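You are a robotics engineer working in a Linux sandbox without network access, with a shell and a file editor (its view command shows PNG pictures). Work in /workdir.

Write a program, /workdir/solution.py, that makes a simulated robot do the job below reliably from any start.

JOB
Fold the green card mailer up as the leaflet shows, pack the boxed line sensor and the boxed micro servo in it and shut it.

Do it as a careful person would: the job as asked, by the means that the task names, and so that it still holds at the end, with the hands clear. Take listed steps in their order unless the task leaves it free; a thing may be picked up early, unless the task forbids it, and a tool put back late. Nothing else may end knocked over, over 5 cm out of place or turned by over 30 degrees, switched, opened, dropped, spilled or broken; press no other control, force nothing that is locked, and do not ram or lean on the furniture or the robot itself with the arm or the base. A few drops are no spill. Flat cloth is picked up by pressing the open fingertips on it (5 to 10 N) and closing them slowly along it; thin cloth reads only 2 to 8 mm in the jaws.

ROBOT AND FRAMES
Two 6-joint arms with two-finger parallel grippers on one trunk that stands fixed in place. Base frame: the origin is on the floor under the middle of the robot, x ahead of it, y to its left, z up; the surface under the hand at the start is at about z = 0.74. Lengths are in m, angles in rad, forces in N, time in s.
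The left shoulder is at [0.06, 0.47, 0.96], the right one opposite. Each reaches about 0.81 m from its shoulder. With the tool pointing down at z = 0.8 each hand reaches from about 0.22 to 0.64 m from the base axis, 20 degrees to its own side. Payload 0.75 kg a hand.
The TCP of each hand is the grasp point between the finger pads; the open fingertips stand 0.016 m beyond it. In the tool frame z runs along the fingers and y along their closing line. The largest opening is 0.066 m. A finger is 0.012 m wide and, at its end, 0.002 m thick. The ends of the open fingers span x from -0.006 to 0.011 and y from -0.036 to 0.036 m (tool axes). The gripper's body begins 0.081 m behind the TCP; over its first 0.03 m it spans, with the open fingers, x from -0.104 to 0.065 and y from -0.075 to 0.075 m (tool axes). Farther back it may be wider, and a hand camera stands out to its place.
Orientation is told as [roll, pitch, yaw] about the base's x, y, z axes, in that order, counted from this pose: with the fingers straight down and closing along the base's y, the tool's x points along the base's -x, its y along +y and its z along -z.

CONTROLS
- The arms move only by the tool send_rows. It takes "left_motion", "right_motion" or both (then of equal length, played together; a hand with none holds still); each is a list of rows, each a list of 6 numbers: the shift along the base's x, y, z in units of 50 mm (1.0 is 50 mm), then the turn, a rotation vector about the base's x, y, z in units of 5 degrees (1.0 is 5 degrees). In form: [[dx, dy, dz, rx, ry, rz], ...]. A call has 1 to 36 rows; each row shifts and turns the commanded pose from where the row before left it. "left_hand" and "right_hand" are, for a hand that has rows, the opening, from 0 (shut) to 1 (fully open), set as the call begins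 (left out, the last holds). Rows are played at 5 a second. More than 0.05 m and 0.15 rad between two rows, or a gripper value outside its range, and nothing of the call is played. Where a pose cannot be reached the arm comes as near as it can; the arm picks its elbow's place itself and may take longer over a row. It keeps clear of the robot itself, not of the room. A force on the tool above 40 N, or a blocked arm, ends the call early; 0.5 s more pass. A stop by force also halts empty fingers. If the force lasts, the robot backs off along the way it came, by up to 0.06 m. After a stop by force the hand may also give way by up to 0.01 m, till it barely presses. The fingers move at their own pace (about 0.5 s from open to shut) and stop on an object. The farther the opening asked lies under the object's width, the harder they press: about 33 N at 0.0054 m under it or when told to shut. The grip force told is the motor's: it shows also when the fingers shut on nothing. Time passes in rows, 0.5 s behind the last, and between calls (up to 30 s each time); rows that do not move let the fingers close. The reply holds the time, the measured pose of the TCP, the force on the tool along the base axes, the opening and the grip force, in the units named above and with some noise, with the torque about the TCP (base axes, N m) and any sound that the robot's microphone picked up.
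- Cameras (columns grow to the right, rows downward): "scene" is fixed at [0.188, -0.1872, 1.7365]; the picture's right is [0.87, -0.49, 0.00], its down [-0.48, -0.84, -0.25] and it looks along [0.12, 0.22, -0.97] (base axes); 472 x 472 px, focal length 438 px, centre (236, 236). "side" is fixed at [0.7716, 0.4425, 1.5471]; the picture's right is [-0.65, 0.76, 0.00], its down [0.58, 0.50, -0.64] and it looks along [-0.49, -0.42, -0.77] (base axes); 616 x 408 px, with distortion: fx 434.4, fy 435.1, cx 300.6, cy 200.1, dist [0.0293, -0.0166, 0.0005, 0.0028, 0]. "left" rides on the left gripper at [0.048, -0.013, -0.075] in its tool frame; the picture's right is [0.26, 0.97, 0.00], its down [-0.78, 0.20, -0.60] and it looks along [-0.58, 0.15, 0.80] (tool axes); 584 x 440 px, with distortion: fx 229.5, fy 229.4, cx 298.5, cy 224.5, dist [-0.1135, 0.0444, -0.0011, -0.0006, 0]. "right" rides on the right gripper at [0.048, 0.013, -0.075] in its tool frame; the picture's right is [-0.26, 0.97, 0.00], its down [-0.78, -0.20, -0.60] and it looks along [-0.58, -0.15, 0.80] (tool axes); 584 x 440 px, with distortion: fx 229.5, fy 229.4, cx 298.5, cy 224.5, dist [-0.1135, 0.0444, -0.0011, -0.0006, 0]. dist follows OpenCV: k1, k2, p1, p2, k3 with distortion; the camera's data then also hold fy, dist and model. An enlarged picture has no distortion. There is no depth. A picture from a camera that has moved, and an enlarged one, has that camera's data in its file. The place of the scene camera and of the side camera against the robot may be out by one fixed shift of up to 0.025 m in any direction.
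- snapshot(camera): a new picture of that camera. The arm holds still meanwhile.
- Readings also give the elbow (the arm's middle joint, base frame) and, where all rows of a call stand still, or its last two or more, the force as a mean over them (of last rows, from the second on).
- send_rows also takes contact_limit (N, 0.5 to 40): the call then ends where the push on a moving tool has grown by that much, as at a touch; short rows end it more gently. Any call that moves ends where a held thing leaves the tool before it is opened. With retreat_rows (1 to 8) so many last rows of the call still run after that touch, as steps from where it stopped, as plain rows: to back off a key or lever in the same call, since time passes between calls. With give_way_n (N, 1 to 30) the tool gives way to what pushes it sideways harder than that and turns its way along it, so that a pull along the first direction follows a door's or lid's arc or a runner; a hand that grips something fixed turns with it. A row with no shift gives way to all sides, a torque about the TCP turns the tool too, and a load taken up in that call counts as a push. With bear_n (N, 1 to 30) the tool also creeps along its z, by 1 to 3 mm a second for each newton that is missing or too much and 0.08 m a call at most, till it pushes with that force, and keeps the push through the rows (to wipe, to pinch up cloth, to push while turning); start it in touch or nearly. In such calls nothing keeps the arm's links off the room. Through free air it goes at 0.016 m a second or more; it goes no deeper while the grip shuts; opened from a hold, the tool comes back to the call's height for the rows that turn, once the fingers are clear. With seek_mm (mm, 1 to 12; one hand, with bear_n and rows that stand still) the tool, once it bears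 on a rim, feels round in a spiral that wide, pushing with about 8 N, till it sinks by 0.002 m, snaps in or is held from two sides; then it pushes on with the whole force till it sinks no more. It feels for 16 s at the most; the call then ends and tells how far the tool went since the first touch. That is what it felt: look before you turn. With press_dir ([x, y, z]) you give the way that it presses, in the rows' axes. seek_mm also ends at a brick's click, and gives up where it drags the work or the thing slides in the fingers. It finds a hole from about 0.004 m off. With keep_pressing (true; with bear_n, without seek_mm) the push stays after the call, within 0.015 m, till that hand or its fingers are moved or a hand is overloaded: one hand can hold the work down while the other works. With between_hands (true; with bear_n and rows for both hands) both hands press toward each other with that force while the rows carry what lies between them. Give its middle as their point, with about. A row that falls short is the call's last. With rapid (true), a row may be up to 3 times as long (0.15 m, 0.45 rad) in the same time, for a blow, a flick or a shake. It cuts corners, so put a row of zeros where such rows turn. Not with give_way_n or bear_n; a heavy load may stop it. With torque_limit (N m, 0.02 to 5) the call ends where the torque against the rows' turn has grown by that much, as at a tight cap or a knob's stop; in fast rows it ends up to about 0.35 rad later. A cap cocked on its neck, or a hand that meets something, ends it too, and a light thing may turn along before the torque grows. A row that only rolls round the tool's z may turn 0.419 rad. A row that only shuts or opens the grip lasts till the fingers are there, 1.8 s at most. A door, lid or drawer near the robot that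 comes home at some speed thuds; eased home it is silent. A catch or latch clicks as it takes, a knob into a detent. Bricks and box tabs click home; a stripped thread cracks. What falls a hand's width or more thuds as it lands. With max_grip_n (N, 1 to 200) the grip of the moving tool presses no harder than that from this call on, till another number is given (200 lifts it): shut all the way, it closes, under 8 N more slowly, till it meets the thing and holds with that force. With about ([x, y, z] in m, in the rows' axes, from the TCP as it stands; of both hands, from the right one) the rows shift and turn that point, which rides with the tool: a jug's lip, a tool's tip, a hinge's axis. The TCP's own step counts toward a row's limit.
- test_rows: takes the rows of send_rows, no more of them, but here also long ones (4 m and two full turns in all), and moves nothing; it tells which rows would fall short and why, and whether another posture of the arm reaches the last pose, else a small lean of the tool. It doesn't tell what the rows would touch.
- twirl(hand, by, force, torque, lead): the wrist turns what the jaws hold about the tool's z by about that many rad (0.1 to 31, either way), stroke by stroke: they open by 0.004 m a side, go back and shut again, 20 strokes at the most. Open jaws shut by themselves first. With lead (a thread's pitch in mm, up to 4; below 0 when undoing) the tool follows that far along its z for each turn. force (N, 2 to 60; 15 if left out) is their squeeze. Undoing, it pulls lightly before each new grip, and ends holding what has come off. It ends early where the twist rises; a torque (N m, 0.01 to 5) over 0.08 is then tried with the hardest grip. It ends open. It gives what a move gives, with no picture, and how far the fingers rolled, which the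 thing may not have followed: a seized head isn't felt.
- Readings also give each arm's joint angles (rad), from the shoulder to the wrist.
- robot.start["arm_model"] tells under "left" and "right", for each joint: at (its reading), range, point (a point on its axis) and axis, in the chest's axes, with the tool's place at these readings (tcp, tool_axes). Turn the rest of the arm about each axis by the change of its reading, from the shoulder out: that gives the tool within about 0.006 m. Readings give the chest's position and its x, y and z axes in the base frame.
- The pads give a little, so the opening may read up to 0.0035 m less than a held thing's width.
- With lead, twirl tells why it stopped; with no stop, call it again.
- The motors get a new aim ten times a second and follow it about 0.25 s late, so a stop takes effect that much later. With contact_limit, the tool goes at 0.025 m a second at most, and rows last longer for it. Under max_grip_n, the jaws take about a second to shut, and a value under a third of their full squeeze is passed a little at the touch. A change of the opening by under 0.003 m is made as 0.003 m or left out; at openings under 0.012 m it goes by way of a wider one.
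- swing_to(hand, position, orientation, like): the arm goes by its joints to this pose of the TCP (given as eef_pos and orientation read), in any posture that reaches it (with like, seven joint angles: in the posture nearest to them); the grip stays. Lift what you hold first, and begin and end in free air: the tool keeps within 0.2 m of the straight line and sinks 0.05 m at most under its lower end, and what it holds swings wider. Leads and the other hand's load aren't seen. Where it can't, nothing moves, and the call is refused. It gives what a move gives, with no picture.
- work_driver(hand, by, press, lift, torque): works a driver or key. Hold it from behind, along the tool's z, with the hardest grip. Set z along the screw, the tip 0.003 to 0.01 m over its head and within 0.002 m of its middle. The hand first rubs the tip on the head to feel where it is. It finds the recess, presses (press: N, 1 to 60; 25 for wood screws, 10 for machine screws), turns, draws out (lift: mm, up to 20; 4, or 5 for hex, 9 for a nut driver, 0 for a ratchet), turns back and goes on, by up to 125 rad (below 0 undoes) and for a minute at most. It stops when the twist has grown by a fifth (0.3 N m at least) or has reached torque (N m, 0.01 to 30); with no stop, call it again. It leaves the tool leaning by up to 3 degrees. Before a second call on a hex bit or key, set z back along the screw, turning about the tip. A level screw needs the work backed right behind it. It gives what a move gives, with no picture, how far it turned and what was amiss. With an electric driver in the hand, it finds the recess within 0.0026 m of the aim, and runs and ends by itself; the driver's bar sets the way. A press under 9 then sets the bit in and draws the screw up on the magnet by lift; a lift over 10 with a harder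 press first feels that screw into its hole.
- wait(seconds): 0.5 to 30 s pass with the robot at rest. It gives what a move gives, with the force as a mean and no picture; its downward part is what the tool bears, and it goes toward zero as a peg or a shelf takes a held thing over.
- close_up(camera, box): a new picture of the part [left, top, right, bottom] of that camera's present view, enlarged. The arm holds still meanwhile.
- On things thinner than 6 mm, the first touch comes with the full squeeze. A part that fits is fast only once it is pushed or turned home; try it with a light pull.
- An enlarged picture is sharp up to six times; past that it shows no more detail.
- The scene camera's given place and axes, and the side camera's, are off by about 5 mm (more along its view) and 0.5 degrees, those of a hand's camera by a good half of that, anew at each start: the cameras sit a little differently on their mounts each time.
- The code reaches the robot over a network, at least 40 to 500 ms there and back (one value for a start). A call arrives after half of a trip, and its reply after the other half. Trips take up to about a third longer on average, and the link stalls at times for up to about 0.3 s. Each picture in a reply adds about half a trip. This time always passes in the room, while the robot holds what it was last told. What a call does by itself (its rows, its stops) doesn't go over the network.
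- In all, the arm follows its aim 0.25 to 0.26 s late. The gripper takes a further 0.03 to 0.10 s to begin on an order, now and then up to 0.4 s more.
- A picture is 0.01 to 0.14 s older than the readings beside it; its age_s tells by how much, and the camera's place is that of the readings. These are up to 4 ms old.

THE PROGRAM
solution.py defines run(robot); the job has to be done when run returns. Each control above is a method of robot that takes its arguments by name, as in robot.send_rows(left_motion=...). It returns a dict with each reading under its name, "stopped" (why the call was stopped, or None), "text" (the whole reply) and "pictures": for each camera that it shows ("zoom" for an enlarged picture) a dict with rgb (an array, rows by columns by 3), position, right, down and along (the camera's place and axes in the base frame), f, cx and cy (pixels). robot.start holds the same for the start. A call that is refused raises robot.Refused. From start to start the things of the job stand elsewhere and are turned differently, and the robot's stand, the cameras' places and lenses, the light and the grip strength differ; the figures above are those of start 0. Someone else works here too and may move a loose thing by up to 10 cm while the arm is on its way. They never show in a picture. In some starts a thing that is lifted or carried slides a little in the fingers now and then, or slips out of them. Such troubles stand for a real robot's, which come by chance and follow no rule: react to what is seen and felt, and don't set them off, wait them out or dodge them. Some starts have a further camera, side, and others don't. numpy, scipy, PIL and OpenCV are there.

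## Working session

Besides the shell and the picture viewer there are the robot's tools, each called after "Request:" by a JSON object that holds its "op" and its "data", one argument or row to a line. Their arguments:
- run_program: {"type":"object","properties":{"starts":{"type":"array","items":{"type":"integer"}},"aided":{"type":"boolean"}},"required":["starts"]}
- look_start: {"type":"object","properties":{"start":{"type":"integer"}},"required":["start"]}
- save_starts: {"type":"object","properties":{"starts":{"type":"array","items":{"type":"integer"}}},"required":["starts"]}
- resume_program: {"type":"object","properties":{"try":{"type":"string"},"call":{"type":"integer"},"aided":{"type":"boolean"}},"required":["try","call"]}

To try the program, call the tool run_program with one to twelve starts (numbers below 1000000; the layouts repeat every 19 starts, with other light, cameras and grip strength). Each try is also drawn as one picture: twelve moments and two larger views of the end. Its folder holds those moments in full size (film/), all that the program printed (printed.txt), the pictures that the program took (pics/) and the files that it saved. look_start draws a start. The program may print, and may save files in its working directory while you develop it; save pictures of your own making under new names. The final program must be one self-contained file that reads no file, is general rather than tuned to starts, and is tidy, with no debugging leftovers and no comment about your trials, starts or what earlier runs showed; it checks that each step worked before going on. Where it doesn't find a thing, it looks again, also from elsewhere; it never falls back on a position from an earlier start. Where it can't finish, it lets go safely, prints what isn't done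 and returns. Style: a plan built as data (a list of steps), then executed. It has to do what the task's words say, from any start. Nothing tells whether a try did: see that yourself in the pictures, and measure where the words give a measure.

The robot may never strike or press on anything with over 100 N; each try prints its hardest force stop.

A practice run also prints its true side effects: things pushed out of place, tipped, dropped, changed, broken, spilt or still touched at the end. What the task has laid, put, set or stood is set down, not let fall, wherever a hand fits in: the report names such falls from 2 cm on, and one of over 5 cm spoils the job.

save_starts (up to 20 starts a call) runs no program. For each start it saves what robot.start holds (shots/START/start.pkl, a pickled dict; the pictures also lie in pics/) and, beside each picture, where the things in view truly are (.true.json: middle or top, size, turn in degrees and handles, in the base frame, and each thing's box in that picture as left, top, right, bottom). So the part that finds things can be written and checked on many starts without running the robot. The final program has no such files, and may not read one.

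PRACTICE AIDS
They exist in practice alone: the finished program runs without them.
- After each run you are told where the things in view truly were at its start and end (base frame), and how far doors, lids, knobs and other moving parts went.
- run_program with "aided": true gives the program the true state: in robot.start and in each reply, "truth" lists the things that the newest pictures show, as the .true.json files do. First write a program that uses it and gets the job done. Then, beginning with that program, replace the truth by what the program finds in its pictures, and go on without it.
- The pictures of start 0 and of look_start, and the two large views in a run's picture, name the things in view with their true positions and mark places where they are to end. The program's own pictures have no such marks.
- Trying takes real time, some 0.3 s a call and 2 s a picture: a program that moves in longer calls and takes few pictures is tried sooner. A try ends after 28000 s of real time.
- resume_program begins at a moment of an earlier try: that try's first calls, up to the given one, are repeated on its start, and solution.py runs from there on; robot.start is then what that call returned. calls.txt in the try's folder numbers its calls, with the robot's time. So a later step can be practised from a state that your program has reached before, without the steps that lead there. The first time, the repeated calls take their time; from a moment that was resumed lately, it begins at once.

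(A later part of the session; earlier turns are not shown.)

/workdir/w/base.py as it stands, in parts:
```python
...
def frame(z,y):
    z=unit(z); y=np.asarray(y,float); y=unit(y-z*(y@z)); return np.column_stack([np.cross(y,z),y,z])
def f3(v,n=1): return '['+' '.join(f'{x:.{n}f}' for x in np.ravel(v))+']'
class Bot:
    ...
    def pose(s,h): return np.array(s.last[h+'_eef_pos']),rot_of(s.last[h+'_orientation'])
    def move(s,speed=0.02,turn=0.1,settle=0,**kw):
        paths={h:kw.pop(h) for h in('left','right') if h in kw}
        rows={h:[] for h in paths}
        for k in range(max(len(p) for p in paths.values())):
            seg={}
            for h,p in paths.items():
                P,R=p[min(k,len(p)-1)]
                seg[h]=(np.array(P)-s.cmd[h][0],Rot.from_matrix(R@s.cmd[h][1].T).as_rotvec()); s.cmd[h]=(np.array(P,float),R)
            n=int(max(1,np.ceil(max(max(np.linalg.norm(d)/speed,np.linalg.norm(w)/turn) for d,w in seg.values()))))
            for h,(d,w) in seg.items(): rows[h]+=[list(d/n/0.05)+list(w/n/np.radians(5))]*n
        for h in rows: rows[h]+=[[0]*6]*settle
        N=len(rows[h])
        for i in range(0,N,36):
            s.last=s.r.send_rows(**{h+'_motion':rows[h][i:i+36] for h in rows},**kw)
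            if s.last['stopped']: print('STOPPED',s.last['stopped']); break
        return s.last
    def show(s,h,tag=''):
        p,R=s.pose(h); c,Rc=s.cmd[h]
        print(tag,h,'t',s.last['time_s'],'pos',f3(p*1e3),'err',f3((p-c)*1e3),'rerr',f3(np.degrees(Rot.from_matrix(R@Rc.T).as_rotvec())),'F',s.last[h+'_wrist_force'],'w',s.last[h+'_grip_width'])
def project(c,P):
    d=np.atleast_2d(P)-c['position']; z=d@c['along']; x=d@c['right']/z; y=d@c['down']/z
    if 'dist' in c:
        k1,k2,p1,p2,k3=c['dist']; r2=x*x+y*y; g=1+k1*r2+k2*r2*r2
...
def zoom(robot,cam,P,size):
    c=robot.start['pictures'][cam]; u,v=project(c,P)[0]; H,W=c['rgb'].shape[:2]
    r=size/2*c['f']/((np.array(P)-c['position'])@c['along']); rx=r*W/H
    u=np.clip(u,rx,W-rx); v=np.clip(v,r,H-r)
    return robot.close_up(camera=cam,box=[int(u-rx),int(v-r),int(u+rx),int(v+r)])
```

Request:
{"op": "run_program", "data": {
  "starts": [0],
  "aided": true
}}

```text
start 0: the program ran to its end; ended at 31 s after 26 calls; force stops 0; side effects: none; picture: runs/003_start0/film.png
truly, at the start (base frame, m): green card mailer middle [0.332, -0.052, 0.741], turned -90.0 degrees; boxed line sensor middle [0.369, -0.335, 0.748], turned -106.0 degrees; green card mailer inside top [0.336, -0.052, 0.743], turned -90.0 degrees; boxed micro servo middle [0.408, 0.312, 0.748], turned -118.0 degrees; green card mailer right inner wall middle [0.333, -0.24, 0.741], turned to 0.0 degrees (shut 90.0, open 0.0); green card mailer right lid wing middle [0.498, -0.155, 0.741], turned to 0.0 degrees (shut 90.0, open 0.0); green card mailer right back ear middle [0.415, -0.165, 0.741], turned to 0.0 degrees (shut 90.0, open 0.0); green card mailer right wall top middle [0.333, -0.208, 0.741],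 turned to 0.0 degrees (shut 90.0, open 0.0); green card mailer right outer wall middle [0.332, -0.175, 0.741], turned to -0.0 degrees (shut 90.0, open 0.0); green card mailer left front ear middle [0.25, 0.062, 0.741], turned to -0.0 degrees (shut 90.0, open 0.0); green card mailer left outer wall middle [0.332, 0.071, 0.741], turned to -0.0 degrees (shut 90.0, open 0.0); green card mailer left wall top middle [0.332, 0.104, 0.741], turned to 0.0 degrees (shut 90.0, open 0.0); green card mailer left inner wall middle [0.332, 0.136, 0.741], turned to 0.0 degrees (shut 90.0, open 0.0); green card mailer front wall middle [0.249, -0.052, 0.741], turned to 0.0 degrees (shut 90.0, open 0.0); green card mailer left back ear middle [0.414, 0.062, 0.741], turned to 0.0 degrees (shut 90.0, open 0.0); green card mailer lid middle [0.498, -0.051, 0.741], turned to -0.0 degrees (shut 90.0, open 0.0)
truly, at the end (base frame, m): green card mailer middle [0.332, -0.052, 0.741], turned -90.0 degrees; boxed line sensor middle [0.369, -0.335, 0.748], turned -106.0 degrees; green card mailer inside top [0.336, -0.052, 0.743], turned -90.0 degrees; boxed micro servo middle [0.408, 0.312, 0.748], turned -118.0 degrees; green card mailer right back ear middle [0.415, -0.165, 0.741], turned to 0.0 degrees (shut 90.0, open 0.0); green card mailer right outer wall middle [0.332, -0.175, 0.741], turned to -0.0 degrees (shut 90.0, open 0.0); green card mailer right wall top middle [0.333, -0.208, 0.741], turned to 0.0 degrees (shut 90.0, open 0.0); green card mailer right inner wall middle [0.333, -0.24, 0.741], turned to 0.0 degrees (shut 90.0, open 0.0); green card mailer back wall middle [0.416, -0.052, 0.741], turned to -0.0 degrees (shut 90.0, open 0.0); green card mailer right lid wing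 middle [0.498, -0.155, 0.741], turned to 0.0 degrees (shut 90.0, open 0.0); green card mailer right front ear middle [0.25, -0.166, 0.741], turned to -0.0 degrees (shut 90.0, open 0.0); green card mailer lid middle [0.498, -0.051, 0.741], turned to -0.0 degrees (shut 90.0, open 0.0); green card mailer front wall middle [0.249, -0.052, 0.741], turned to 0.0 degrees (shut 90.0, open 0.0); green card mailer left inner wall middle [0.332, 0.136, 0.741], turned to 0.0 degrees (shut 90.0, open 0.0); green card mailer left wall top middle [0.332, 0.104, 0.741], turned to 0.0 degrees (shut 90.0, open 0.0); green card mailer tuck flap middle [0.576, -0.051, 0.741], turned to -0.0 degrees (shut 90.0, open 0.0)
truly, parts that move: green card mailer right inner wall turns from 90 (shut) to 0 (open) degrees: 0 at the start, 0 to 0 on the way, 0 at the end; green card mailer right lid wing turns from 90 (shut) to 0 (open) degrees: 0 at the start, 0 to 0 on the way, 0 at the end; green card mailer right back ear turns from 90 (shut) to 0 (open) degrees: 0 at the start, 0 to 0 on the way, 0 at the end; green card mailer right wall top turns from 90 (shut) to 0 (open) degrees: 0 at the start, 0 to 0 on the way, 0 at the end; green card mailer right outer wall turns from 90 (shut) to 0 (open) degrees: -0 at the start, -0 to -0 on the way, -0 at the end; green card mailer left front ear turns from 90 (shut) to 0 (open) degrees: -0 at the start, -0 to -0 on the way, -0 at the end; green card mailer left outer wall turns from 90 (shut) to 0 (open) degrees: -0 at the start, -0 to -0 on the way, -0 at the end; green card mailer left wall top turns from 90 (shut) to 0 (open) degrees: 0 at the start, 0 to 0 on the way, 0 at the end
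still left t 1.3 pos [277.5 83.4 1067.4] err [-0.5 0.6 0.2] rerr [0.2 -0.1 -0.0] F [-1.0, 1.7, -1.3] w 0.0659
still left t 2.6 pos [277.6 83.4 1067.5] err [-0.4 0.6 0.3] rerr [0.2 -0.1 -0.0] F [-0.7, 2.7, -1.3] w 0.0659
still left t 4.0 pos [277.6 83.3 1067.5] err [-0.4 0.5 0.3] rerr [0.2 -0.1 -0.0] F [-1.1, 1.3, -2.0] w 0.0659
(0, 0, 0.002) left t 4.9 pos [277.3 83.9 1068.8] err [-0.7 1.1 -0.4] rerr [0.3 0.1 -0.0] F [-1.9, 3.2, -1.4] w 0.0659
(0, 0, 0.002) left t 5.8 pos [277.3 83.6 1069.3] err [-0.7 0.8 -1.9] rerr [0.2 0.1 -0.0] F [-1.1, 2.0, -2.4] w 0.0659
(0, 0, 0.002) left t 6.8 pos [277.5 83.4 1073.1] err [-0.5 0.6 -0.1] rerr [0.1 -0.0 0.1] F [-1.6, 3.6, -2.3] w 0.0659
(0, 0, -0.002) left t 7.7 pos [278.2 82.3 1072.9] err [0.2 -0.5 1.7] rerr [-0.3 -0.2 0.0] F [0.9, -0.7, 0.0] w 0.0659
(0, 0, -0.002) left t 8.7 pos [278.0 82.2 1071.1] err [0.0 -0.6 1.9] rerr [-0.3 -0.2 0.0] F [1.2, -2.4, 1.7] w 0.0659
(0, 0, -0.002) left t 9.6 pos [278.5 81.5 1070.4] err [0.5 -1.3 3.2] rerr [-0.4 -0.3 0.0] F [0.8, -2.5, 1.6] w 0.0659
(0, 0.002, 0) left t 10.5 pos [277.8 83.0 1066.1] err [-0.2 -1.8 -1.1] rerr [0.1 -0.0 -0.0] F [1.9, -4.3, 2.3] w 0.0659
(0, 0.002, 0) left t 11.5 pos [277.7 83.3 1064.4] err [-0.3 -3.5 -2.8] rerr [0.3 0.1 -0.0] F [2.0, -4.2, 1.8] w 0.0659
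(0, 0.002, 0) left t 12.4 pos [277.3 85.9 1063.1] err [-0.7 -2.9 -4.1] rerr [0.5 0.2 0.1] F [2.8, -5.7, 1.1] w 0.0659
(0, -0.002, 0) left t 13.4 pos [277.3 86.0 1063.1] err [-0.7 -0.8 -4.1] rerr [0.4 0.2 0.1] F [0.3, -2.8, 1.0] w 0.0659
(0, -0.002, 0) left t 14.3 pos [277.4 85.9 1063.6] err [-0.6 1.1 -3.6] rerr [0.4 0.2 0.1] F [-0.9, 3.2, -2.9] w 0.0659
(0, -0.002, 0) left t 15.3 pos [278.0 85.4 1067.6] err [0.0 2.6 0.4] rerr [0.0 -0.0 0.1] F [-2.0, 3.8, -3.2] w 0.0659
 left t 18.4 pos [349.4 298.9 1001.6] err [-0.6 -1.1 1.6] rerr [-0.4 0.5 0.0] F [4.1, -1.0, 0.6] w 0.0659
 right t 21.8 pos [389.0 -171.7 993.3] err [59.0 -91.7 -6.7] rerr [-18.4 31.6 -17.8] F [2.1, 1.4, -0.2] w 0.0659
[0.696, -0.113, 0.0, 2.25, 1.29, 0.094, -1.094]
 right t 24.5 pos [389.1 -172.0 993.4] err [59.1 -92.0 -6.6] rerr [-18.0 31.7 -17.9] F [2.2, 1.9, -0.4] w 0.0
[0.696, -0.115, 0.0, 2.251, 1.323, 0.091, -1.122]
 right t 29.8 pos [382.6 -171.0 993.6] err [52.6 -91.0 -6.4] rerr [-7.4 25.3 30.7] F [-3.5, -1.5, 0.4] w 0.0
[0.302, 0.234, 0.0, 2.065, 1.553, 1.248, -0.3]
real 65.25277733802795
```

```bash
cd /workdir; cat > w/mont.py <<'EOF'
import sys,cv2,numpy as np,glob
# usage: mont.py out cols height files...
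out,cols,H=sys.argv[1],int(sys.argv[2]),int(sys.argv[3])
ims=[]
for f in sys.argv[4:]:
    im=cv2.imread(f); im=cv2.resize(im,(int(im.shape[1]*H/im.shape[0]),H),interpolation=cv2.INTER_AREA if im.shape[0]>H else cv2.INTER_CUBIC)
    cv2.putText(im,f.split('/')[-1][:-4],(3,14),0,0.5,(0,0,255),1); ims.append(im)
rows=[np.hstack(ims[i:i+cols]) for i in range(0,len(ims),cols)]
W=max(r.shape[1] for r in rows)
cv2.imwrite(out,np.vstack([np.pad(r,((0,0),(0,W-r.shape[1]),(0,0))) for r in rows]))
EOF
python3 w/mont.py w/m.png 4 380 runs/003_start0/pics/0[12]*.png
```

```text
(no output)
```

View /workdir/w/m.png

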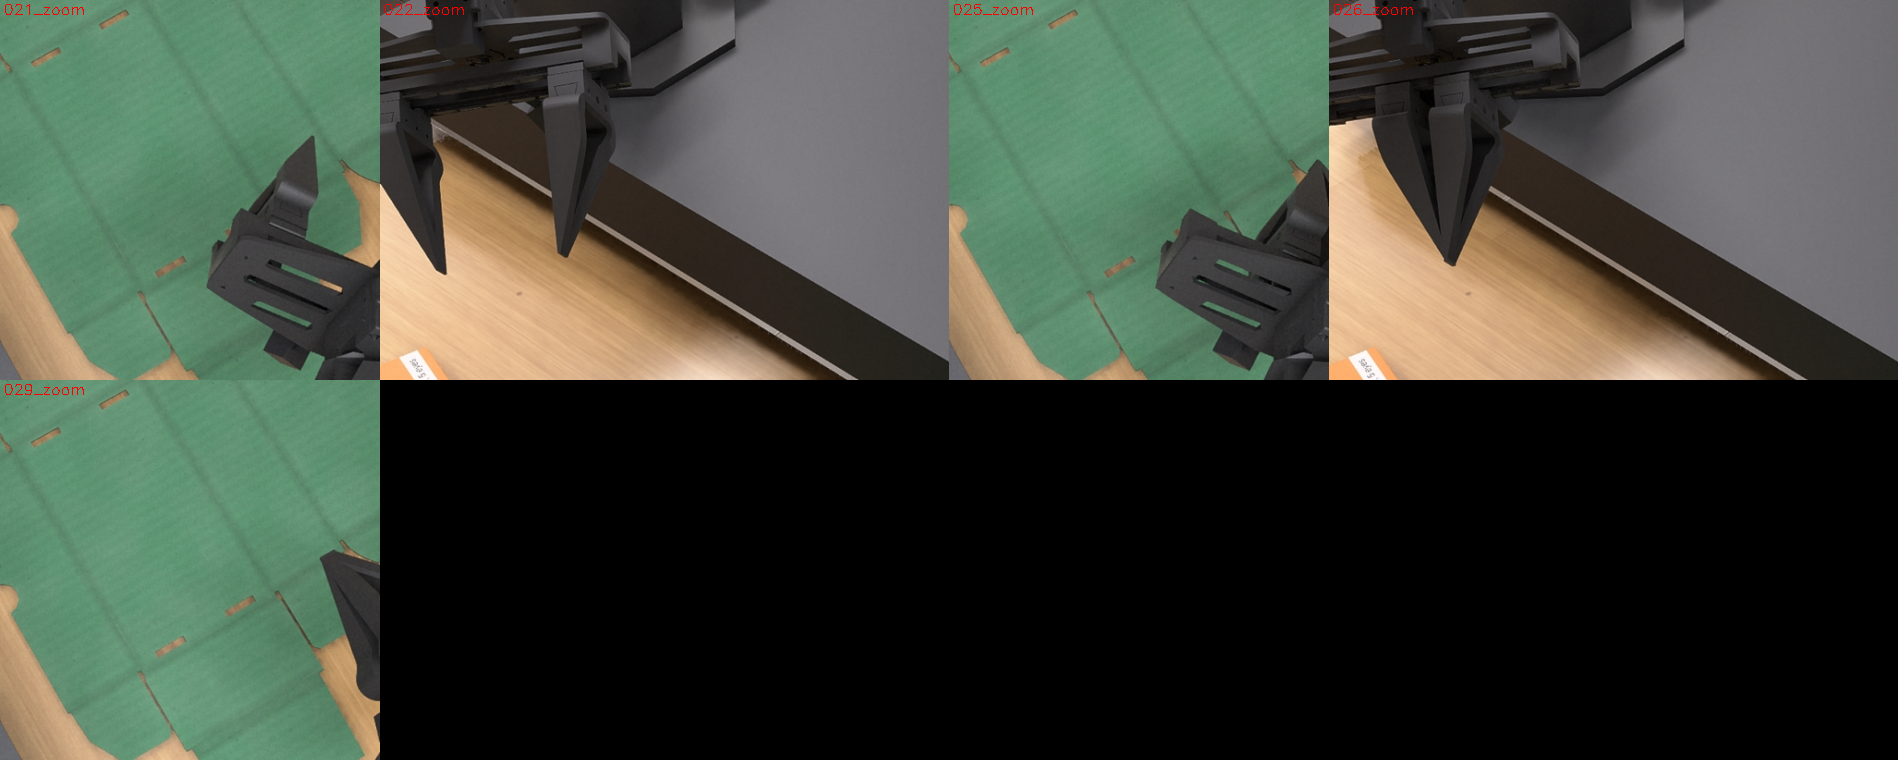

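```bash
cd /workdir; cat >> w/base.py <<'EOF'
STD=('time_s','left_','right_','left joints','right joints','chest','taken')
def extra(r): return [l for l in r['text'].split('\n') if not l.startswith(STD)]
SH={'left':np.array([0.06,0.47,0.96]),'right':np.array([0.06,-0.47,0.96])}
def lean(az,tilt,y):
    az,tilt=np.radians([az,tilt]); return frame((np.sin(tilt)*np.cos(az),np.sin(tilt)*np.sin(az),-np.cos(tilt)),y)
def tip(P,R): return (np.array(P,float)-0.016*R[:,2],R)
def short(n):
    return n.replace('green card mailer','').replace('right','R').replace('left','L').replace(' wall','').replace(' ','')
def angles(r): return {short(t['name']):t['now'] for t in r.get('truth',[]) if 'now' in t}
def state(r):
    o=''
    for t in r.get('truth',[]):
        if t['name']=='green card mailer': o=f"M{t['centre']} yaw {t['yaw']} tilt {t['tilt']} "
    return o+' '.join(f'{k}={v:.0f}' for k,v in sorted(angles(r).items()) if abs(v)>0.6)
EOF
cat > w/e2.py <<'EOF'
def run(robot):
    b=Bot(robot); t0=time.time()
    RL=lean(-62,25,(0.88,0.47,0))
    RR=lean(75,12,(-0.0,1,0))
    def mv(tag,**k):
        r=b.move(**k)
        for h in('left','right'):
            if h in k: b.show(h,tag)
        print('    ',state(r),extra(r))
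    mv('pre',left=[tip((0.332,-0.03,0.80),RL)],right=[tip((0.333,-0.284,0.80),RR)],left_hand=0,right_hand=0)
    print(b.last['left_joint angles'],b.last['right_joint angles'])
    mv('dn',left=[tip((0.332,-0.03,0.735),RL)],right=[tip((0.333,-0.284,0.737),RR)],speed=0.008,settle=1)
    zoom(robot,'side',(0.333,-0.27,0.75),0.15)
    robot.snapshot(camera='right')
    for y,z in [(-0.262,0.737),(-0.260,0.745),(-0.258,0.755),(-0.25,0.765),(-0.23,0.78),(-0.2,0.79),(-0.17,0.79),(-0.14,0.79),(-0.11,0.79),(-0.2,0.79),(-0.28,0.80)]:
        mv(f'{y} {z}',right=[tip((0.333,y,z),RR)],speed=0.005)
        if y in(-0.262,-0.25,-0.17,-0.11,-0.28): print('   Z',state(zoom(robot,'side',(0.333,-0.18,0.77),0.25)))
    print('real',time.time()-t0)
EOF
cat w/base.py w/e2.py > solution.py
```

```text
(no output)
```

Request:
{"op": "run_program", "data": {
  "starts": [0],
  "aided": true
}}

```text
start 0: the program ran to its end; ended at 33 s after 20 calls; force stops 0; side effects: post box is still touched; picture: runs/004_start0/film.png
truly, at the start (base frame, m): green card mailer middle [0.332, -0.052, 0.741], turned -90.0 degrees; boxed line sensor middle [0.369, -0.335, 0.748], turned -106.0 degrees; green card mailer inside top [0.336, -0.052, 0.743], turned -90.0 degrees; boxed micro servo middle [0.408, 0.312, 0.748], turned -118.0 degrees; green card mailer right inner wall middle [0.333, -0.24, 0.741], turned to 0.0 degrees (shut 90.0, open 0.0); green card mailer right lid wing middle [0.498, -0.155, 0.741], turned to 0.0 degrees (shut 90.0, open 0.0); green card mailer right back ear middle [0.415, -0.165, 0.741], turned to 0.0 degrees (shut 90.0, open 0.0); green card mailer right wall top middle [0.333, -0.208, 0.741], turned to 0.0 degrees (shut 90.0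, open 0.0); green card mailer right outer wall middle [0.332, -0.175, 0.741], turned to -0.0 degrees (shut 90.0, open 0.0); green card mailer left front ear middle [0.25, 0.062, 0.741], turned to -0.0 degrees (shut 90.0, open 0.0); green card mailer left outer wall middle [0.332, 0.071, 0.741], turned to -0.0 degrees (shut 90.0, open 0.0); green card mailer left wall top middle [0.332, 0.104, 0.741], turned to 0.0 degrees (shut 90.0, open 0.0); green card mailer left inner wall middle [0.332, 0.136, 0.741], turned to 0.0 degrees (shut 90.0, open 0.0); green card mailer front wall middle [0.249, -0.052, 0.741], turned to 0.0 degrees (shut 90.0, open 0.0); green card mailer left back ear middle [0.414, 0.062, 0.741], turned to 0.0 degrees (shut 90.0, open 0.0); green card mailer lid middle [0.498, -0.051, 0.741], turned to -0.0 degrees (shut 90.0, open 0.0)
truly, at the end (base frame, m): green card mailer middle [0.335, -0.054, 0.741], turned -90.0 degrees; boxed line sensor middle [0.369, -0.335, 0.748], turned -106.0 degrees; green card mailer inside top [0.339, -0.054, 0.743], turned -90.0 degrees; boxed micro servo middle [0.408, 0.312, 0.748], turned -118.0 degrees; green card mailer front wall middle [0.252, -0.055, 0.742], turned to 0.1 degrees (shut 90.0, open 0.0); green card mailer right inner wall middle [0.336, -0.242, 0.742], turned to -0.2 degrees (shut 90.0, open 0.0); green card mailer left outer wall middle [0.334, 0.069, 0.741], turned to 0.0 degrees (shut 90.0, open 0.0); green card mailer back wall middle [0.419, -0.054, 0.742], turned to 0.0 degrees (shut 90.0, open 0.0); green card mailer right wall top middle [0.336, -0.21, 0.742], turned to -0.2 degrees (shut 90.0, open 0.0); green card mailer left front ear middle [0.252, 0.059, 0.742], turned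 to 0.0 degrees (shut 90.0, open 0.0); green card mailer left back ear middle [0.417, 0.06, 0.742], turned to 0.0 degrees (shut 90.0, open 0.0); green card mailer left wall top middle [0.334, 0.102, 0.742], turned to -0.0 degrees (shut 90.0, open 0.0); green card mailer right outer wall middle [0.336, -0.177, 0.742], turned to 0.2 degrees (shut 90.0, open 0.0); green card mailer right front ear middle [0.254, -0.168, 0.742], turned to -0.0 degrees (shut 90.0, open 0.0); green card mailer left inner wall middle [0.334, 0.134, 0.742], turned to -0.0 degrees (shut 90.0, open 0.0); green card mailer right back ear middle [0.418, -0.167, 0.742], turned to 0.0 degrees (shut 90.0, open 0.0)
truly, parts that move: green card mailer right inner wall turns from 90 (shut) to 0 (open) degrees: 0 at the start, -0.2 to 6.6 on the way, -0.2 at the end; green card mailer right lid wing turns from 90 (shut) to 0 (open) degrees: 0 at the start, 0 to 0 on the way, 0 at the end; green card mailer right back ear turns from 90 (shut) to 0 (open) degrees: 0 at the start, 0 to 0 on the way, 0 at the end; green card mailer right wall top turns from 90 (shut) to 0 (open) degrees: 0 at the start, -0.2 to 6.6 on the way, -0.2 at the end; green card mailer right outer wall turns from 90 (shut) to 0 (open) degrees: -0 at the start, -0 to 3.1 on the way, 0.2 at the end; green card mailer left front ear turns from 90 (shut) to 0 (open) degrees: -0 at the start, -0 to -0 on the way, 0 at the end; green card mailer left outer wall turns from 90 (shut) to 0 (open) degrees: -0 at the start, -0 to -0 on the way, 0 at the end; green card mailer left wall top turns from 90 (shut) to 0 (open) degrees: 0 at the start, 0 to 0 on the way, -0 at the end
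0.049, 0.55, -0.056] [0.494, 0.148, 0.0, 2.299, 0.279, 0.553, 0.265]
dn left t 6.2 pos [324.0 -21.1 756.8] err [-4.8 2.9 7.3] rerr [-0.5 0.9 -0.6] F [-3.5, 5.0, 9.1] w 0.0
dn right t 6.2 pos [332.6 -289.0 760.3] err [0.5 -1.8 7.6] rerr [0.4 -0.9 -0.3] F [0.9, 0.9, 1.9] w 0.0
     M[0.333, -0.053, 0.741] yaw -90.0 tilt 0  []
-0.262 0.737 right t 8.7 pos [329.8 -273.7 757.9] err [-2.3 -8.5 5.2] rerr [-0.1 -0.2 -0.6] F [-1.8, -5.2, 1.4] w 0.0
     M[0.333, -0.054, 0.741] yaw -90.0 tilt 0  []
   Z M[0.333, -0.054, 0.741] yaw -90.0 tilt 0 
-0.26 0.745 right t 10.2 pos [326.6 -273.6 759.0] err [-5.5 -10.4 -1.7] rerr [-0.6 0.6 -0.5] F [0.0, -3.1, -3.6] w 0.0
     M[0.333, -0.054, 0.741] yaw -90.0 tilt 0  []
-0.258 0.755 right t 11.6 pos [326.5 -272.7 768.3] err [-5.6 -11.5 -2.4] rerr [-0.8 0.7 -0.7] F [-0.1, -3.4, -3.9] w 0.0
     M[0.333, -0.054, 0.741] yaw -90.0 tilt 0 Rinner=2 Router=3 Rtop=2 []
-0.25 0.765 right t 12.9 pos [326.8 -270.5 776.0] err [-5.3 -17.3 -4.7] rerr [-1.3 1.2 -1.0] F [0.1, -7.9, -0.7] w 0.0
     M[0.334, -0.054, 0.741] yaw -90.0 tilt 0 Rinner=6 Router=2 Rtop=7 []
   Z M[0.334, -0.054, 0.741] yaw -90.0 tilt 0 Rinner=7 Router=2 Rtop=7
-0.23 0.78 right t 15.0 pos [327.5 -240.2 793.5] err [-4.6 -7.0 -2.2] rerr [-0.7 0.5 -0.2] F [-0.3, -1.2, -2.0] w 0.0
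     M[0.334, -0.054, 0.741] yaw -90.0 tilt 0  []
-0.2 0.79 right t 17.2 pos [329.5 -208.6 808.6] err [-2.6 -5.4 2.9] rerr [-0.2 -0.5 -0.2] F [-1.3, -3.0, -0.1] w 0.0
     M[0.334, -0.054, 0.741] yaw -90.0 tilt 0  []
-0.17 0.79 right t 19.1 pos [330.7 -178.3 808.6] err [-1.4 -5.1 2.9] rerr [-0.3 -0.5 -0.2] F [-2.0, -2.7, 1.0] w 0.0
     M[0.334, -0.054, 0.741] yaw -90.0 tilt 0  []
   Z M[0.334, -0.054, 0.741] yaw -90.0 tilt 0 
-0.14 0.79 right t 21.4 pos [331.7 -149.0 807.9] err [-0.4 -5.8 2.2] rerr [-0.3 -0.5 -0.3] F [-2.8, -2.3, 0.2] w 0.0
     M[0.334, -0.054, 0.741] yaw -90.0 tilt 0  []
-0.11 0.79 right t 23.5 pos [331.1 -122.2 806.3] err [-1.0 -9.0 0.6] rerr [-0.8 -0.2 -0.3] F [-4.3, -7.0, 1.2] w 0.0
     M[0.335, -0.054, 0.741] yaw -90.0 tilt 0  []
   Z M[0.335, -0.054, 0.741] yaw -90.0 tilt 0 
-0.2 0.79 right t 28.2 pos [329.9 -204.1 804.9] err [-2.2 -0.9 -0.8] rerr [-0.5 -0.1 -0.0] F [2.2, 2.8, -1.2] w 0.0
     M[0.335, -0.054, 0.741] yaw -90.0 tilt 0  []
-0.28 0.8 right t 32.4 pos [331.1 -280.2 817.7] err [-1.0 3.0 2.0] rerr [-0.1 -0.2 -0.0] F [1.9, 2.1, -1.9] w 0.0
     M[0.335, -0.054, 0.741] yaw -90.0 tilt 0  []
   Z M[0.335, -0.054, 0.741] yaw -90.0 tilt 0 
real 109.28670692443848
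```

```bash
cd /workdir; head -5 runs/004_start0/printed.txt; python3 w/mont.py w/m.png 3 380 $(ls runs/004_start0/pics/0*.png | grep -v 000_ | head -4)
```

```text
pre left t 3.5 pos [323.5 -20.0 818.1] err [-5.3 4.0 3.6] rerr [-0.1 1.0 -0.5] F [-0.7, 0.4, 1.1] w 0.0
pre right t 3.5 pos [334.2 -289.7 822.6] err [2.1 -2.5 6.9] rerr [0.1 -0.9 -0.4] F [-0.4, 0.4, 1.7] w 0.0
     M[0.332, -0.052, 0.741] yaw -90.0 tilt 0  []
[1.068, 0.63, 0.0, 1.536, 0.049, 0.55, -0.056] [0.494, 0.148, 0.0, 2.299, 0.279, 0.553, 0.265]
dn left t 6.2 pos [324.0 -21.1 756.8] err [-4.8 2.9 7.3] rerr [-0.5 0.9 -0.6] F [-3.5, 5.0, 9.1] w 0.0
```

View /workdir/w/m.png

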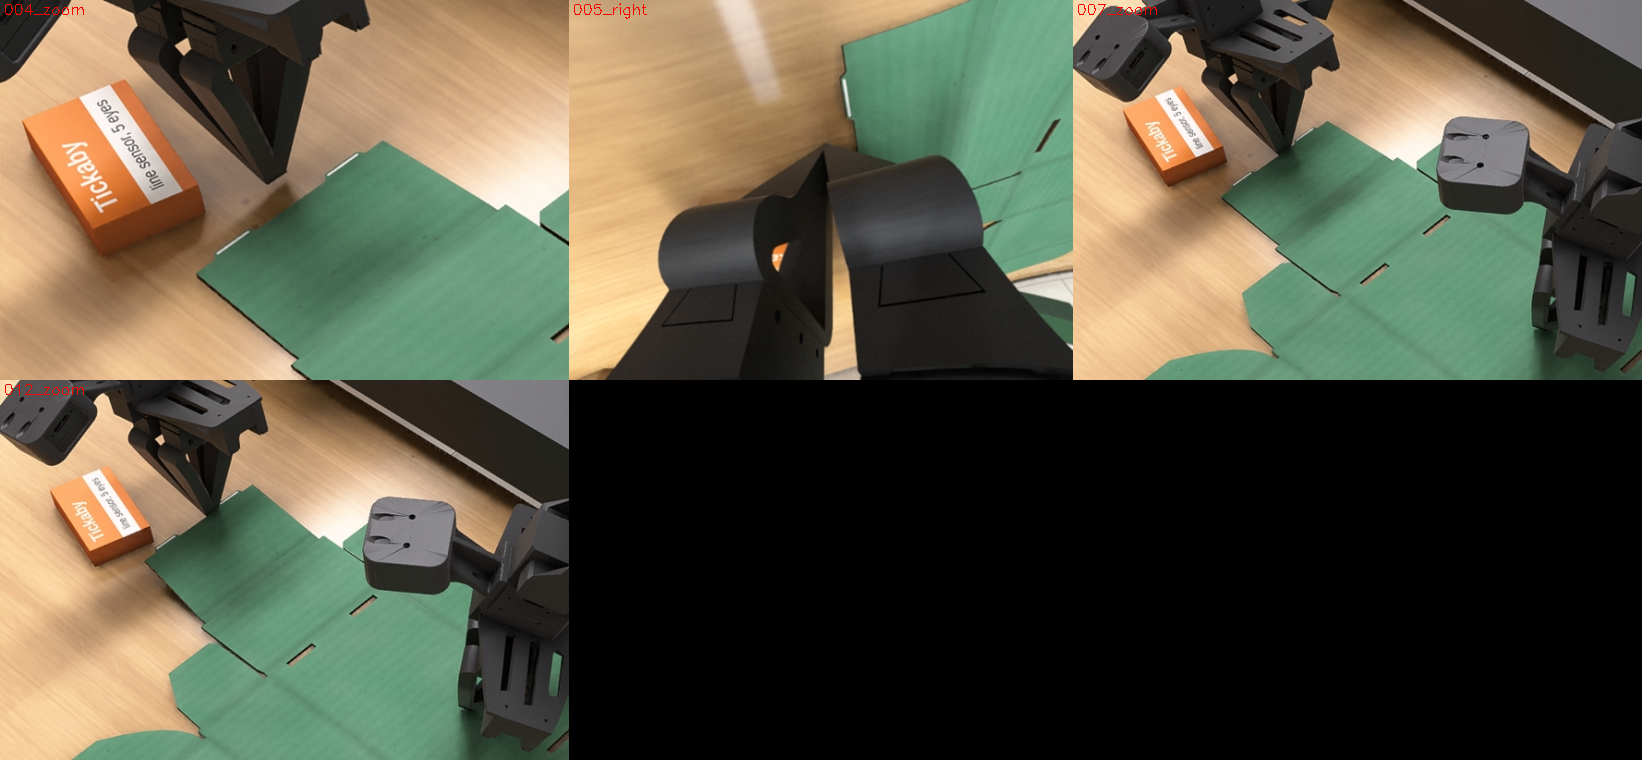

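```bash
cd /workdir; cat > w/kin.py <<'EOF'
L1=np.hypot(0.3,0.06); A1=np.arctan2(0.06,0.3); L2=0.3; L3=0.2
def ry(a): c,s=np.cos(a),np.sin(a); return np.array([[c,0,s],[0,1,0],[-s,0,c]])
def rz(a): c,s=np.cos(a),np.sin(a); return np.array([[c,-s,0],[s,c,0],[0,0,1]])
def rx(a): c,s=np.cos(a),np.sin(a); return np.array([[1,0,0],[0,c,-s],[0,s,c]])
E=np.array([[0,0,1.],[0,1,0],[-1,0,0]])
def fk(h,q):
    """q = six joints. Returns tcp, R, elbow, wrist."""
    g=1 if h=='right' else -1
    A=rz(g*q[0])@ry(q[1]); el=SH[h]+A@[0.06,0,0.3]
    B=A@ry(q[2]-np.pi/2+0.0); wr=el+B@[L2,0,0]
    C=B@rx(g*q[3])@ry(q[4])@rx(g*q[5]); R=C@E
    return wr+L3*R[:,2],R,el,wr
EOF
cat > w/t.py <<'EOF'
exec(open('w/base.py').read()); exec(open('w/kin.py').read())
import pickle
for s in (0,5):
  st=pickle.load(open(f'shots/{s}/start.pkl','rb'))
  for h in('left','right'):
    m=st['arm_model'][h]; q=np.delete(m['at'],2)
    p,R,el,wr=fk(h,q); print(f3(p*1e3),f3((np.array(m['tcp'])+[0,0,.96])*1e3),f3(el*1e3),f3(wr*1e3),f3((np.array(m['point'][5])+[0,0,.96])*1e3))
    print(f3(R.T,3),f3(m['tool_axes'],3))
print(fk('left',[1.068, 0.63, 1.536, 0.049, 0.55, -0.056]),fk('right', [0.494, 0.148, 2.299, 0.279, 0.553, 0.265]),lean(75,12,(0,1,0)))
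EOF
python3 w/t.py
```

```text
[278.0 82.4 1066.8] [277.8 82.8 1067.2] [134.5 337.5 1225.5] [280.1 78.5 1266.8] [279.8 78.9 1266.9]
[-1.000 0.005 0.011 0.005 1.000 0.020 -0.010 0.020 -1.000] [-1.000 0.004 0.010 0.004 1.000 0.019 -0.009 0.019 -1.000]
[476.7 -319.4 979.3] [476.4 -319.5 979.8] [202.4 -418.6 1225.9] [481.2 -318.0 1179.3] [480.7 -318.1 1179.5]
[-1.000 -0.003 0.022 -0.004 1.000 -0.007 -0.022 -0.007 -1.000] [-1.000 -0.003 0.021 -0.003 1.000 -0.007 -0.021 -0.007 -1.000]
[441.2 335.6 978.2] [440.8 335.8 978.6] [169.3 431.6 1243.2] [445.6 334.4 1178.2] [445.1 334.5 1178.3]
[-1.000 0.004 0.022 0.004 1.000 0.006 -0.022 0.006 -1.000] [-1.000 0.003 0.021 0.003 1.000 0.006 -0.021 0.006 -1.000]
[334.7 -110.2 973.5] [334.6 -110.6 973.9] [157.6 -342.3 1220.3] [337.6 -106.8 1173.4] [337.3 -107.2 1173.6]
[-1.000 -0.006 0.014 -0.006 1.000 -0.017 -0.014 -0.017 -1.000] [-1.000 -0.005 0.013 -0.005 1.000 -0.017 -0.013 -0.017 -1.000]
(array([ 0.32357128, -0.01989942,  0.8168014 ]), array([[-0.42621492,  0.8871997 ,  0.17668487],
       [ 0.80451529,  0.46105616, -0.37440936],
       [-0.41363751, -0.01743318, -0.91027473]]), array([0.16853094, 0.27264912, 1.16705957]), array([0.28823431, 0.05498245, 0.99885634])) (array([ 0.33414286, -0.28950569,  0.82197996]), array([[-0.99755211, -0.0085545 ,  0.06940184],
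       [ 0.0056312 ,  0.97943808,  0.20166641],
       [-0.06969996,  0.20156357, -0.97699234]]), array([ 0.15119822, -0.42088637,  1.24787278]), array([ 0.32026249, -0.32983897,  1.01737843])) [[-0.99849017 -0.01103157  0.05381151]
 [ 0.          0.97962667  0.20082727]
 [-0.05493063  0.20052406 -0.9781476 ]]
```

```bash
cd /workdir; cat >> w/kin.py <<'EOF'
def ik(h,p,R,flip=False):
    g=1 if h=='right' else -1
    w=np.array(p)-L3*R[:,2]-SH[h]; az=np.arctan2(w[1],w[0]); r=np.hypot(w[0],w[1]); d=np.hypot(r,w[2])
    if d>L1+L2: return None
    e=np.arctan2(w[2],r)+np.arccos((L1*L1+d*d-L2*L2)/(2*L1*d)); q1=np.pi/2-e-A1
    slope=np.arctan2(L1*np.sin(e)-w[2],r-L1*np.cos(e)); q2=slope-q1+np.pi/2
    M=(rz(az)@ry(slope)).T@R@E.T
    s=-1 if flip else 1
    b=s*np.arccos(np.clip(M[0,0],-1,1)); a=np.arctan2(s*M[1,0],-s*M[2,0]); c=np.arctan2(s*M[0,1],s*M[0,2])
    return np.array([g*az,q1,q2,g*a,b,g*c])
EOF
cat > w/t.py <<'EOF'
exec(open('w/base.py').read()); exec(open('w/kin.py').read())
for h,q in(('left',[1.068, 0.63, 1.536, 0.049, 0.55, -0.056]),('right', [0.494, 0.148, 2.299, 0.279, 0.553, 0.265])):
    print(ik(h,*fk(h,q)[:2]))
for az,t in((85,40),(70,35),(85,55)):
  for y,z in((-0.28,.74),(-0.2,.79),(-0.12,.79)):
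    print(az,t,y,f3(ik('right',*tip((0.333,y,z),lean(az,t,(0,1,0)))),2),f3(ik('right',*tip((0.333,y,z),lean(az,t,(-1,0,0)))),2))
EOF
python3 w/t.py
cat > w/e3.py <<'EOF'
def run(robot):
    b=Bot(robot); t0=time.time()
    RL=lean(-62,40,(0.88,0.47,0))
    RR=lean(85,35,(-0.0,1,0))
    def mv(tag,**k):
        r=b.move(**k)
        for h in('left','right'):
            if h in k: b.show(h,tag)
        print('    ',state(r),extra(r))
    mv('pre',left=[tip((0.332,-0.0,0.80),RL)],right=[tip((0.32,-0.280,0.80),RR)],left_hand=0,right_hand=0)
    print(b.last['left_joint angles'],b.last['right_joint angles'])
    mv('dn',left=[tip((0.332,-0.0,0.735),RL)],right=[tip((0.32,-0.280,0.733),RR)],speed=0.01,settle=1)
    for y,z in [(-0.256,0.735),(-0.254,0.755),(-0.235,0.765),(-0.2,0.78),(-0.17,0.79),(-0.14,0.795),(-0.11,0.795),(-0.17,0.795),(-0.27,0.80)]:
        mv(f'{y} {z}',right=[tip((0.32,y,z),RR)],speed=0.008)
        if y in(-0.235,-0.11,-0.27): print('   Z',state(zoom(robot,'side',(0.333,-0.18,0.77),0.25)))
    print('real',time.time()-t0)
EOF
cat w/base.py w/e3.py > solution.py
```

```text
[ 1.068  0.63   1.536  0.049  0.55  -0.056]
[0.494 0.148 2.299 0.279 0.553 0.265]
85 40 -0.28 [0.20 0.49 2.41 1.55 0.67 -1.30] [0.20 0.49 2.41 1.55 0.67 -2.83]
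85 40 -0.2 [0.47 0.34 2.33 1.49 0.58 -0.91] [0.47 0.34 2.33 1.49 0.58 -2.43]
85 40 -0.12 [0.68 0.42 2.16 1.51 0.48 -0.72] [0.68 0.42 2.16 1.51 0.48 -2.24]
70 35 -0.28 [0.31 0.42 2.50 1.92 0.50 -1.62] [0.31 0.42 2.50 1.92 0.50 -3.07]
70 35 -0.2 [0.59 0.27 2.39 1.66 0.35 -1.06] [0.59 0.27 2.39 1.66 0.35 -2.50]
70 35 -0.12 [0.79 0.37 2.19 1.52 0.24 -0.73] [0.79 0.37 2.19 1.52 0.24 -2.17]
85 55 -0.28 [0.05 0.65 2.40 1.64 0.95 -1.61] [0.05 0.65 2.40 1.64 0.95 -3.08]
85 55 -0.2 [0.35 0.46 2.39 1.79 0.86 -1.37] [0.35 0.46 2.39 1.79 0.86 -2.84]
85 55 -0.12 [0.59 0.51 2.25 1.97 0.76 -1.29] [0.59 0.51 2.25 1.97 0.76 -2.76]
```

Request:
{"op": "run_program", "data": {
  "starts": [0],
  "aided": true
}}

```text
start 0: the program ran to its end; ended at 24 s after 14 calls; force stops 1, the hardest at 44 N; side effects: post box is still touched; picture: runs/005_start0/film.png
truly, at the start (base frame, m): green card mailer middle [0.332, -0.052, 0.741], turned -90.0 degrees; boxed line sensor middle [0.369, -0.335, 0.748], turned -106.0 degrees; green card mailer inside top [0.336, -0.052, 0.743], turned -90.0 degrees; boxed micro servo middle [0.408, 0.312, 0.748], turned -118.0 degrees; green card mailer right inner wall middle [0.333, -0.24, 0.741], turned to 0.0 degrees (shut 90.0, open 0.0); green card mailer right lid wing middle [0.498, -0.155, 0.741], turned to 0.0 degrees (shut 90.0, open 0.0); green card mailer right back ear middle [0.415, -0.165, 0.741], turned to 0.0 degrees (shut 90.0, open 0.0); green card mailer right wall top middle [0.333, -0.208, 0.741], turned to 0.0 degrees (shut 90.0, open 0.0); green card mailer right outer wall middle [0.332, -0.175, 0.741], turned to -0.0 degrees (shut 90.0, open 0.0); green card mailer left front ear middle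 [0.25, 0.062, 0.741], turned to -0.0 degrees (shut 90.0, open 0.0); green card mailer left outer wall middle [0.332, 0.071, 0.741], turned to -0.0 degrees (shut 90.0, open 0.0); green card mailer left wall top middle [0.332, 0.104, 0.741], turned to 0.0 degrees (shut 90.0, open 0.0); green card mailer left inner wall middle [0.332, 0.136, 0.741], turned to 0.0 degrees (shut 90.0, open 0.0); green card mailer front wall middle [0.249, -0.052, 0.741], turned to 0.0 degrees (shut 90.0, open 0.0); green card mailer left back ear middle [0.414, 0.062, 0.741], turned to 0.0 degrees (shut 90.0, open 0.0); green card mailer lid middle [0.498, -0.051, 0.741], turned to -0.0 degrees (shut 90.0, open 0.0)
truly, at the end (base frame, m): green card mailer middle [0.337, -0.056, 0.741], turned -89.0 degrees; boxed line sensor middle [0.369, -0.335, 0.748], turned -106.0 degrees; green card mailer inside top [0.341, -0.056, 0.743], turned -89.0 degrees; boxed micro servo middle [0.408, 0.312, 0.748], turned -118.0 degrees; green card mailer left outer wall middle [0.336, 0.067, 0.742], turned to 0.0 degrees (shut 90.0, open 0.0); green card mailer left wall top middle [0.335, 0.1, 0.742], turned to -0.0 degrees (shut 90.0, open 0.0); green card mailer left front ear middle [0.254, 0.056, 0.742], turned to 0.0 degrees (shut 90.0, open 0.0); green card mailer right inner wall middle [0.339, -0.244, 0.742], turned to -1.1 degrees (shut 90.0, open 0.0); green card mailer left back ear middle [0.418, 0.058, 0.742], turned to 0.0 degrees (shut 90.0, open 0.0); green card mailer front wall middle [0.254, -0.057, 0.742], turned to 0.1 degrees (shut 90.0, open 0.0); green card mailer left inner wall middle [0.335, 0.132, 0.742], turned to -0.0 degrees (shut 90.0, open 0.0); green card mailer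 right wall top middle [0.339, -0.212, 0.743], turned to -1.0 degrees (shut 90.0, open 0.0); green card mailer back wall middle [0.421, -0.055, 0.741], turned to -0.0 degrees (shut 90.0, open 0.0); green card mailer right outer wall middle [0.338, -0.179, 0.742], turned to 1.1 degrees (shut 90.0, open 0.0); green card mailer right front ear middle [0.256, -0.171, 0.742], turned to 0.0 degrees (shut 90.0, open 0.0); green card mailer left lid wing middle [0.502, 0.049, 0.741], turned to 0.0 degrees (shut 90.0, open 0.0)
truly, parts that move: green card mailer right inner wall turns from 90 (shut) to 0 (open) degrees: 0 at the start, -1.2 to 0 on the way, -1.1 at the end; green card mailer right lid wing turns from 90 (shut) to 0 (open) degrees: 0 at the start, 0 to 0 on the way, 0 at the end; green card mailer right back ear turns from 90 (shut) to 0 (open) degrees: 0 at the start, 0 to 0 on the way, 0 at the end; green card mailer right wall top turns from 90 (shut) to 0 (open) degrees: 0 at the start, -1.3 to 0 on the way, -1 at the end; green card mailer right outer wall turns from 90 (shut) to 0 (open) degrees: -0 at the start, -0 to 1.2 on the way, 1.1 at the end; green card mailer left front ear turns from 90 (shut) to 0 (open) degrees: -0 at the start, -0 to -0 on the way, 0 at the end; green card mailer left outer wall turns from 90 (shut) to 0 (open) degrees: -0 at the start, -0 to -0 on the way, 0 at the end; green card mailer left wall top turns from 90 (shut) to 0 (open) degrees: 0 at the start, 0 to 0 on the way, -0 at the end
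asured one
-0.256 0.735 right t 7.6 pos [318.3 -289.1 756.1] err [-0.9 -24.0 8.0] rerr [-0.0 -0.1 -1.7] F [-1.2, -2.1, 3.9] w 0.0
     M[0.337, -0.056, 0.741] yaw -89.0 tilt 0 Rinner=-1 Router=1 Rtop=-1 ['stops so far: 1, the hardest at 44 N', 'stopped in row 4 (right hand): the force on the tool passed its limit at 44 N (the readings are from after the stop); the commanded pose is now the measured one']
-0.254 0.755 right t 8.9 pos [320.2 -289.3 773.1] err [1.0 -26.2 5.0] rerr [-0.2 0.0 -1.8] F [2.7, 0.0, -2.4] w 0.0
     M[0.337, -0.056, 0.741] yaw -89.0 tilt 0 Rinner=-1 Router=1 Rtop=-1 ['stops so far: 1, the hardest at 44 N']
-0.235 0.765 right t 10.3 pos [314.4 -271.4 780.8] err [-4.8 -27.3 2.7] rerr [-0.3 0.8 -1.6] F [-0.7, -0.8, -2.4] w 0.0
     M[0.337, -0.056, 0.741] yaw -89.0 tilt 0 Rinner=-1 Router=1 Rtop=-1 ['stops so far: 1, the hardest at 44 N']
   Z M[0.337, -0.056, 0.741] yaw -89.0 tilt 0 Rinner=-1 Router=1 Rtop=-1
-0.2 0.78 right t 12.4 pos [314.2 -237.2 795.7] err [-5.0 -28.1 2.6] rerr [-0.5 0.8 -1.6] F [0.6, -1.4, -3.0] w 0.0
     M[0.337, -0.056, 0.741] yaw -89.0 tilt 0 Rinner=-1 Router=1 Rtop=-1 ['stops so far: 1, the hardest at 44 N']
-0.17 0.79 right t 13.9 pos [314.5 -208.1 804.4] err [-4.7 -29.0 1.3] rerr [-0.9 0.9 -1.7] F [-0.5, -1.2, -1.9] w 0.0
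     M[0.337, -0.056, 0.741] yaw -89.0 tilt 0 Rinner=-1 Router=1 Rtop=-1 ['stops so far: 1, the hardest at 44 N']
-0.14 0.795 right t 15.5 pos [315.9 -176.4 814.2] err [-3.3 -27.3 6.1] rerr [-0.4 0.0 -1.6] F [-1.4, -2.6, 0.0] w 0.0
     M[0.337, -0.056, 0.741] yaw -89.0 tilt 0 Rinner=-1 Router=1 Rtop=-1 ['stops so far: 1, the hardest at 44 N']
-0.11 0.795 right t 17.0 pos [318.0 -146.3 814.1] err [-1.2 -27.2 6.0] rerr [-0.5 0.0 -1.6] F [-1.4, -2.3, 1.3] w 0.0
     M[0.337, -0.056, 0.741] yaw -89.0 tilt 0 Rinner=-1 Router=1 Rtop=-1 ['stops so far: 1, the hardest at 44 N']
   Z M[0.337, -0.056, 0.741] yaw -89.0 tilt 0 Rinner=-1 Router=1 Rtop=-1
-0.17 0.795 right t 19.7 pos [318.4 -201.3 810.5] err [-0.8 -22.2 2.4] rerr [-0.6 0.3 -1.5] F [1.8, 1.0, -1.9] w 0.0
     M[0.337, -0.056, 0.741] yaw -89.0 tilt 0 Rinner=-1 Router=1 Rtop=-1 ['stops so far: 1, the hardest at 44 N']
-0.27 0.8 right t 23.1 pos [318.9 -301.6 819.1] err [-0.3 -22.5 6.0] rerr [-0.1 0.3 -1.7] F [1.9, 1.0, -1.9] w 0.0
     M[0.337, -0.056, 0.741] yaw -89.0 tilt 0 Rinner=-1 Router=1 Rtop=-1 ['stops so far: 1, the hardest at 44 N']
   Z M[0.337, -0.056, 0.741] yaw -89.0 tilt 0 Rinner=-1 Router=1 Rtop=-1
real 76.18375182151794
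```

```bash
cd /workdir; python3 - <<'EOF'
s=open('w/base.py').read()
s=s.replace("""            if s.last['stopped']: print('STOPPED',s.last['stopped']); break
""","""            if s.last['stopped']:
                print('STOPPED',s.last['stopped'])
                for h in rows: s.cmd[h]=s.pose(h)
                break
        with open('log.jsonl','a') as f:
            f.write(json.dumps({'cmd':{h:[s.cmd[h][0].tolist(),s.cmd[h][1].tolist()] for h in s.cmd},'r':{k:v for k,v in s.last.items() if k not in('pictures',)}})+'\\n')
""")
s=s.replace("STD=('time_s',","STD=('stops so','time_s',")
s+='''
def mk(b):
    def mv(tag,**k):
        r=b.move(**k); o=tag
        for h in('left','right'):
            if h in k:
                p,R=b.pose(h); c,Rc=b.cmd[h]; t=p+0.016*R[:,2]
                o+=f" {h[0]}tip{f3(t*1e3)} e{f3((t-c-0.016*Rc[:,2])*1e3,0)} F{f3(r[h+'_wrist_force'],0)}"
        print(o,state(r),*extra(r)); return r
    return mv
'''
s=s.replace("""o=f"M{t['centre']} yaw {t['yaw']} tilt {t['tilt']} \"""","""o=f"M{f3(np.array(t['centre'])*1e3,0)}{t['yaw']:.0f}/{t['tilt']} \"""")
open('w/base.py','w').write(s)
EOF
cat > w/e3.py <<'EOF'
def run(robot):
    b=Bot(robot); t0=time.time(); mv=mk(b)
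    RL=lean(-62,40,(0.88,0.47,0))
    RR=lean(85,35,(-0.0,1,0))
    mv('pre',left=[tip((0.332,-0.0,0.80),RL)],right=[tip((0.32,-0.280,0.80),RR)],left_hand=0,right_hand=0)
    mv('dn',left=[tip((0.332,-0.0,0.737),RL)],right=[tip((0.32,-0.280,0.735),RR)],speed=0.02,settle=1)
    for y,z in [(-0.275,0.741),(-0.268,0.742),(-0.26,0.743),(-0.256,0.755),(-0.235,0.765),(-0.2,0.78),(-0.17,0.79),(-0.14,0.795),(-0.11,0.795),(-0.17,0.795),(-0.27,0.80)]:
        mv(f'{y} {z}',right=[tip((0.32,y,z),RR)],speed=0.008)
        if y in(-0.26,-0.235,-0.11,-0.27): zoom(robot,'side',(0.333,-0.18,0.77),0.25)
    print('real',time.time()-t0)
EOF
cat w/base.py w/e3.py > solution.py
```

```text
(no output)
```

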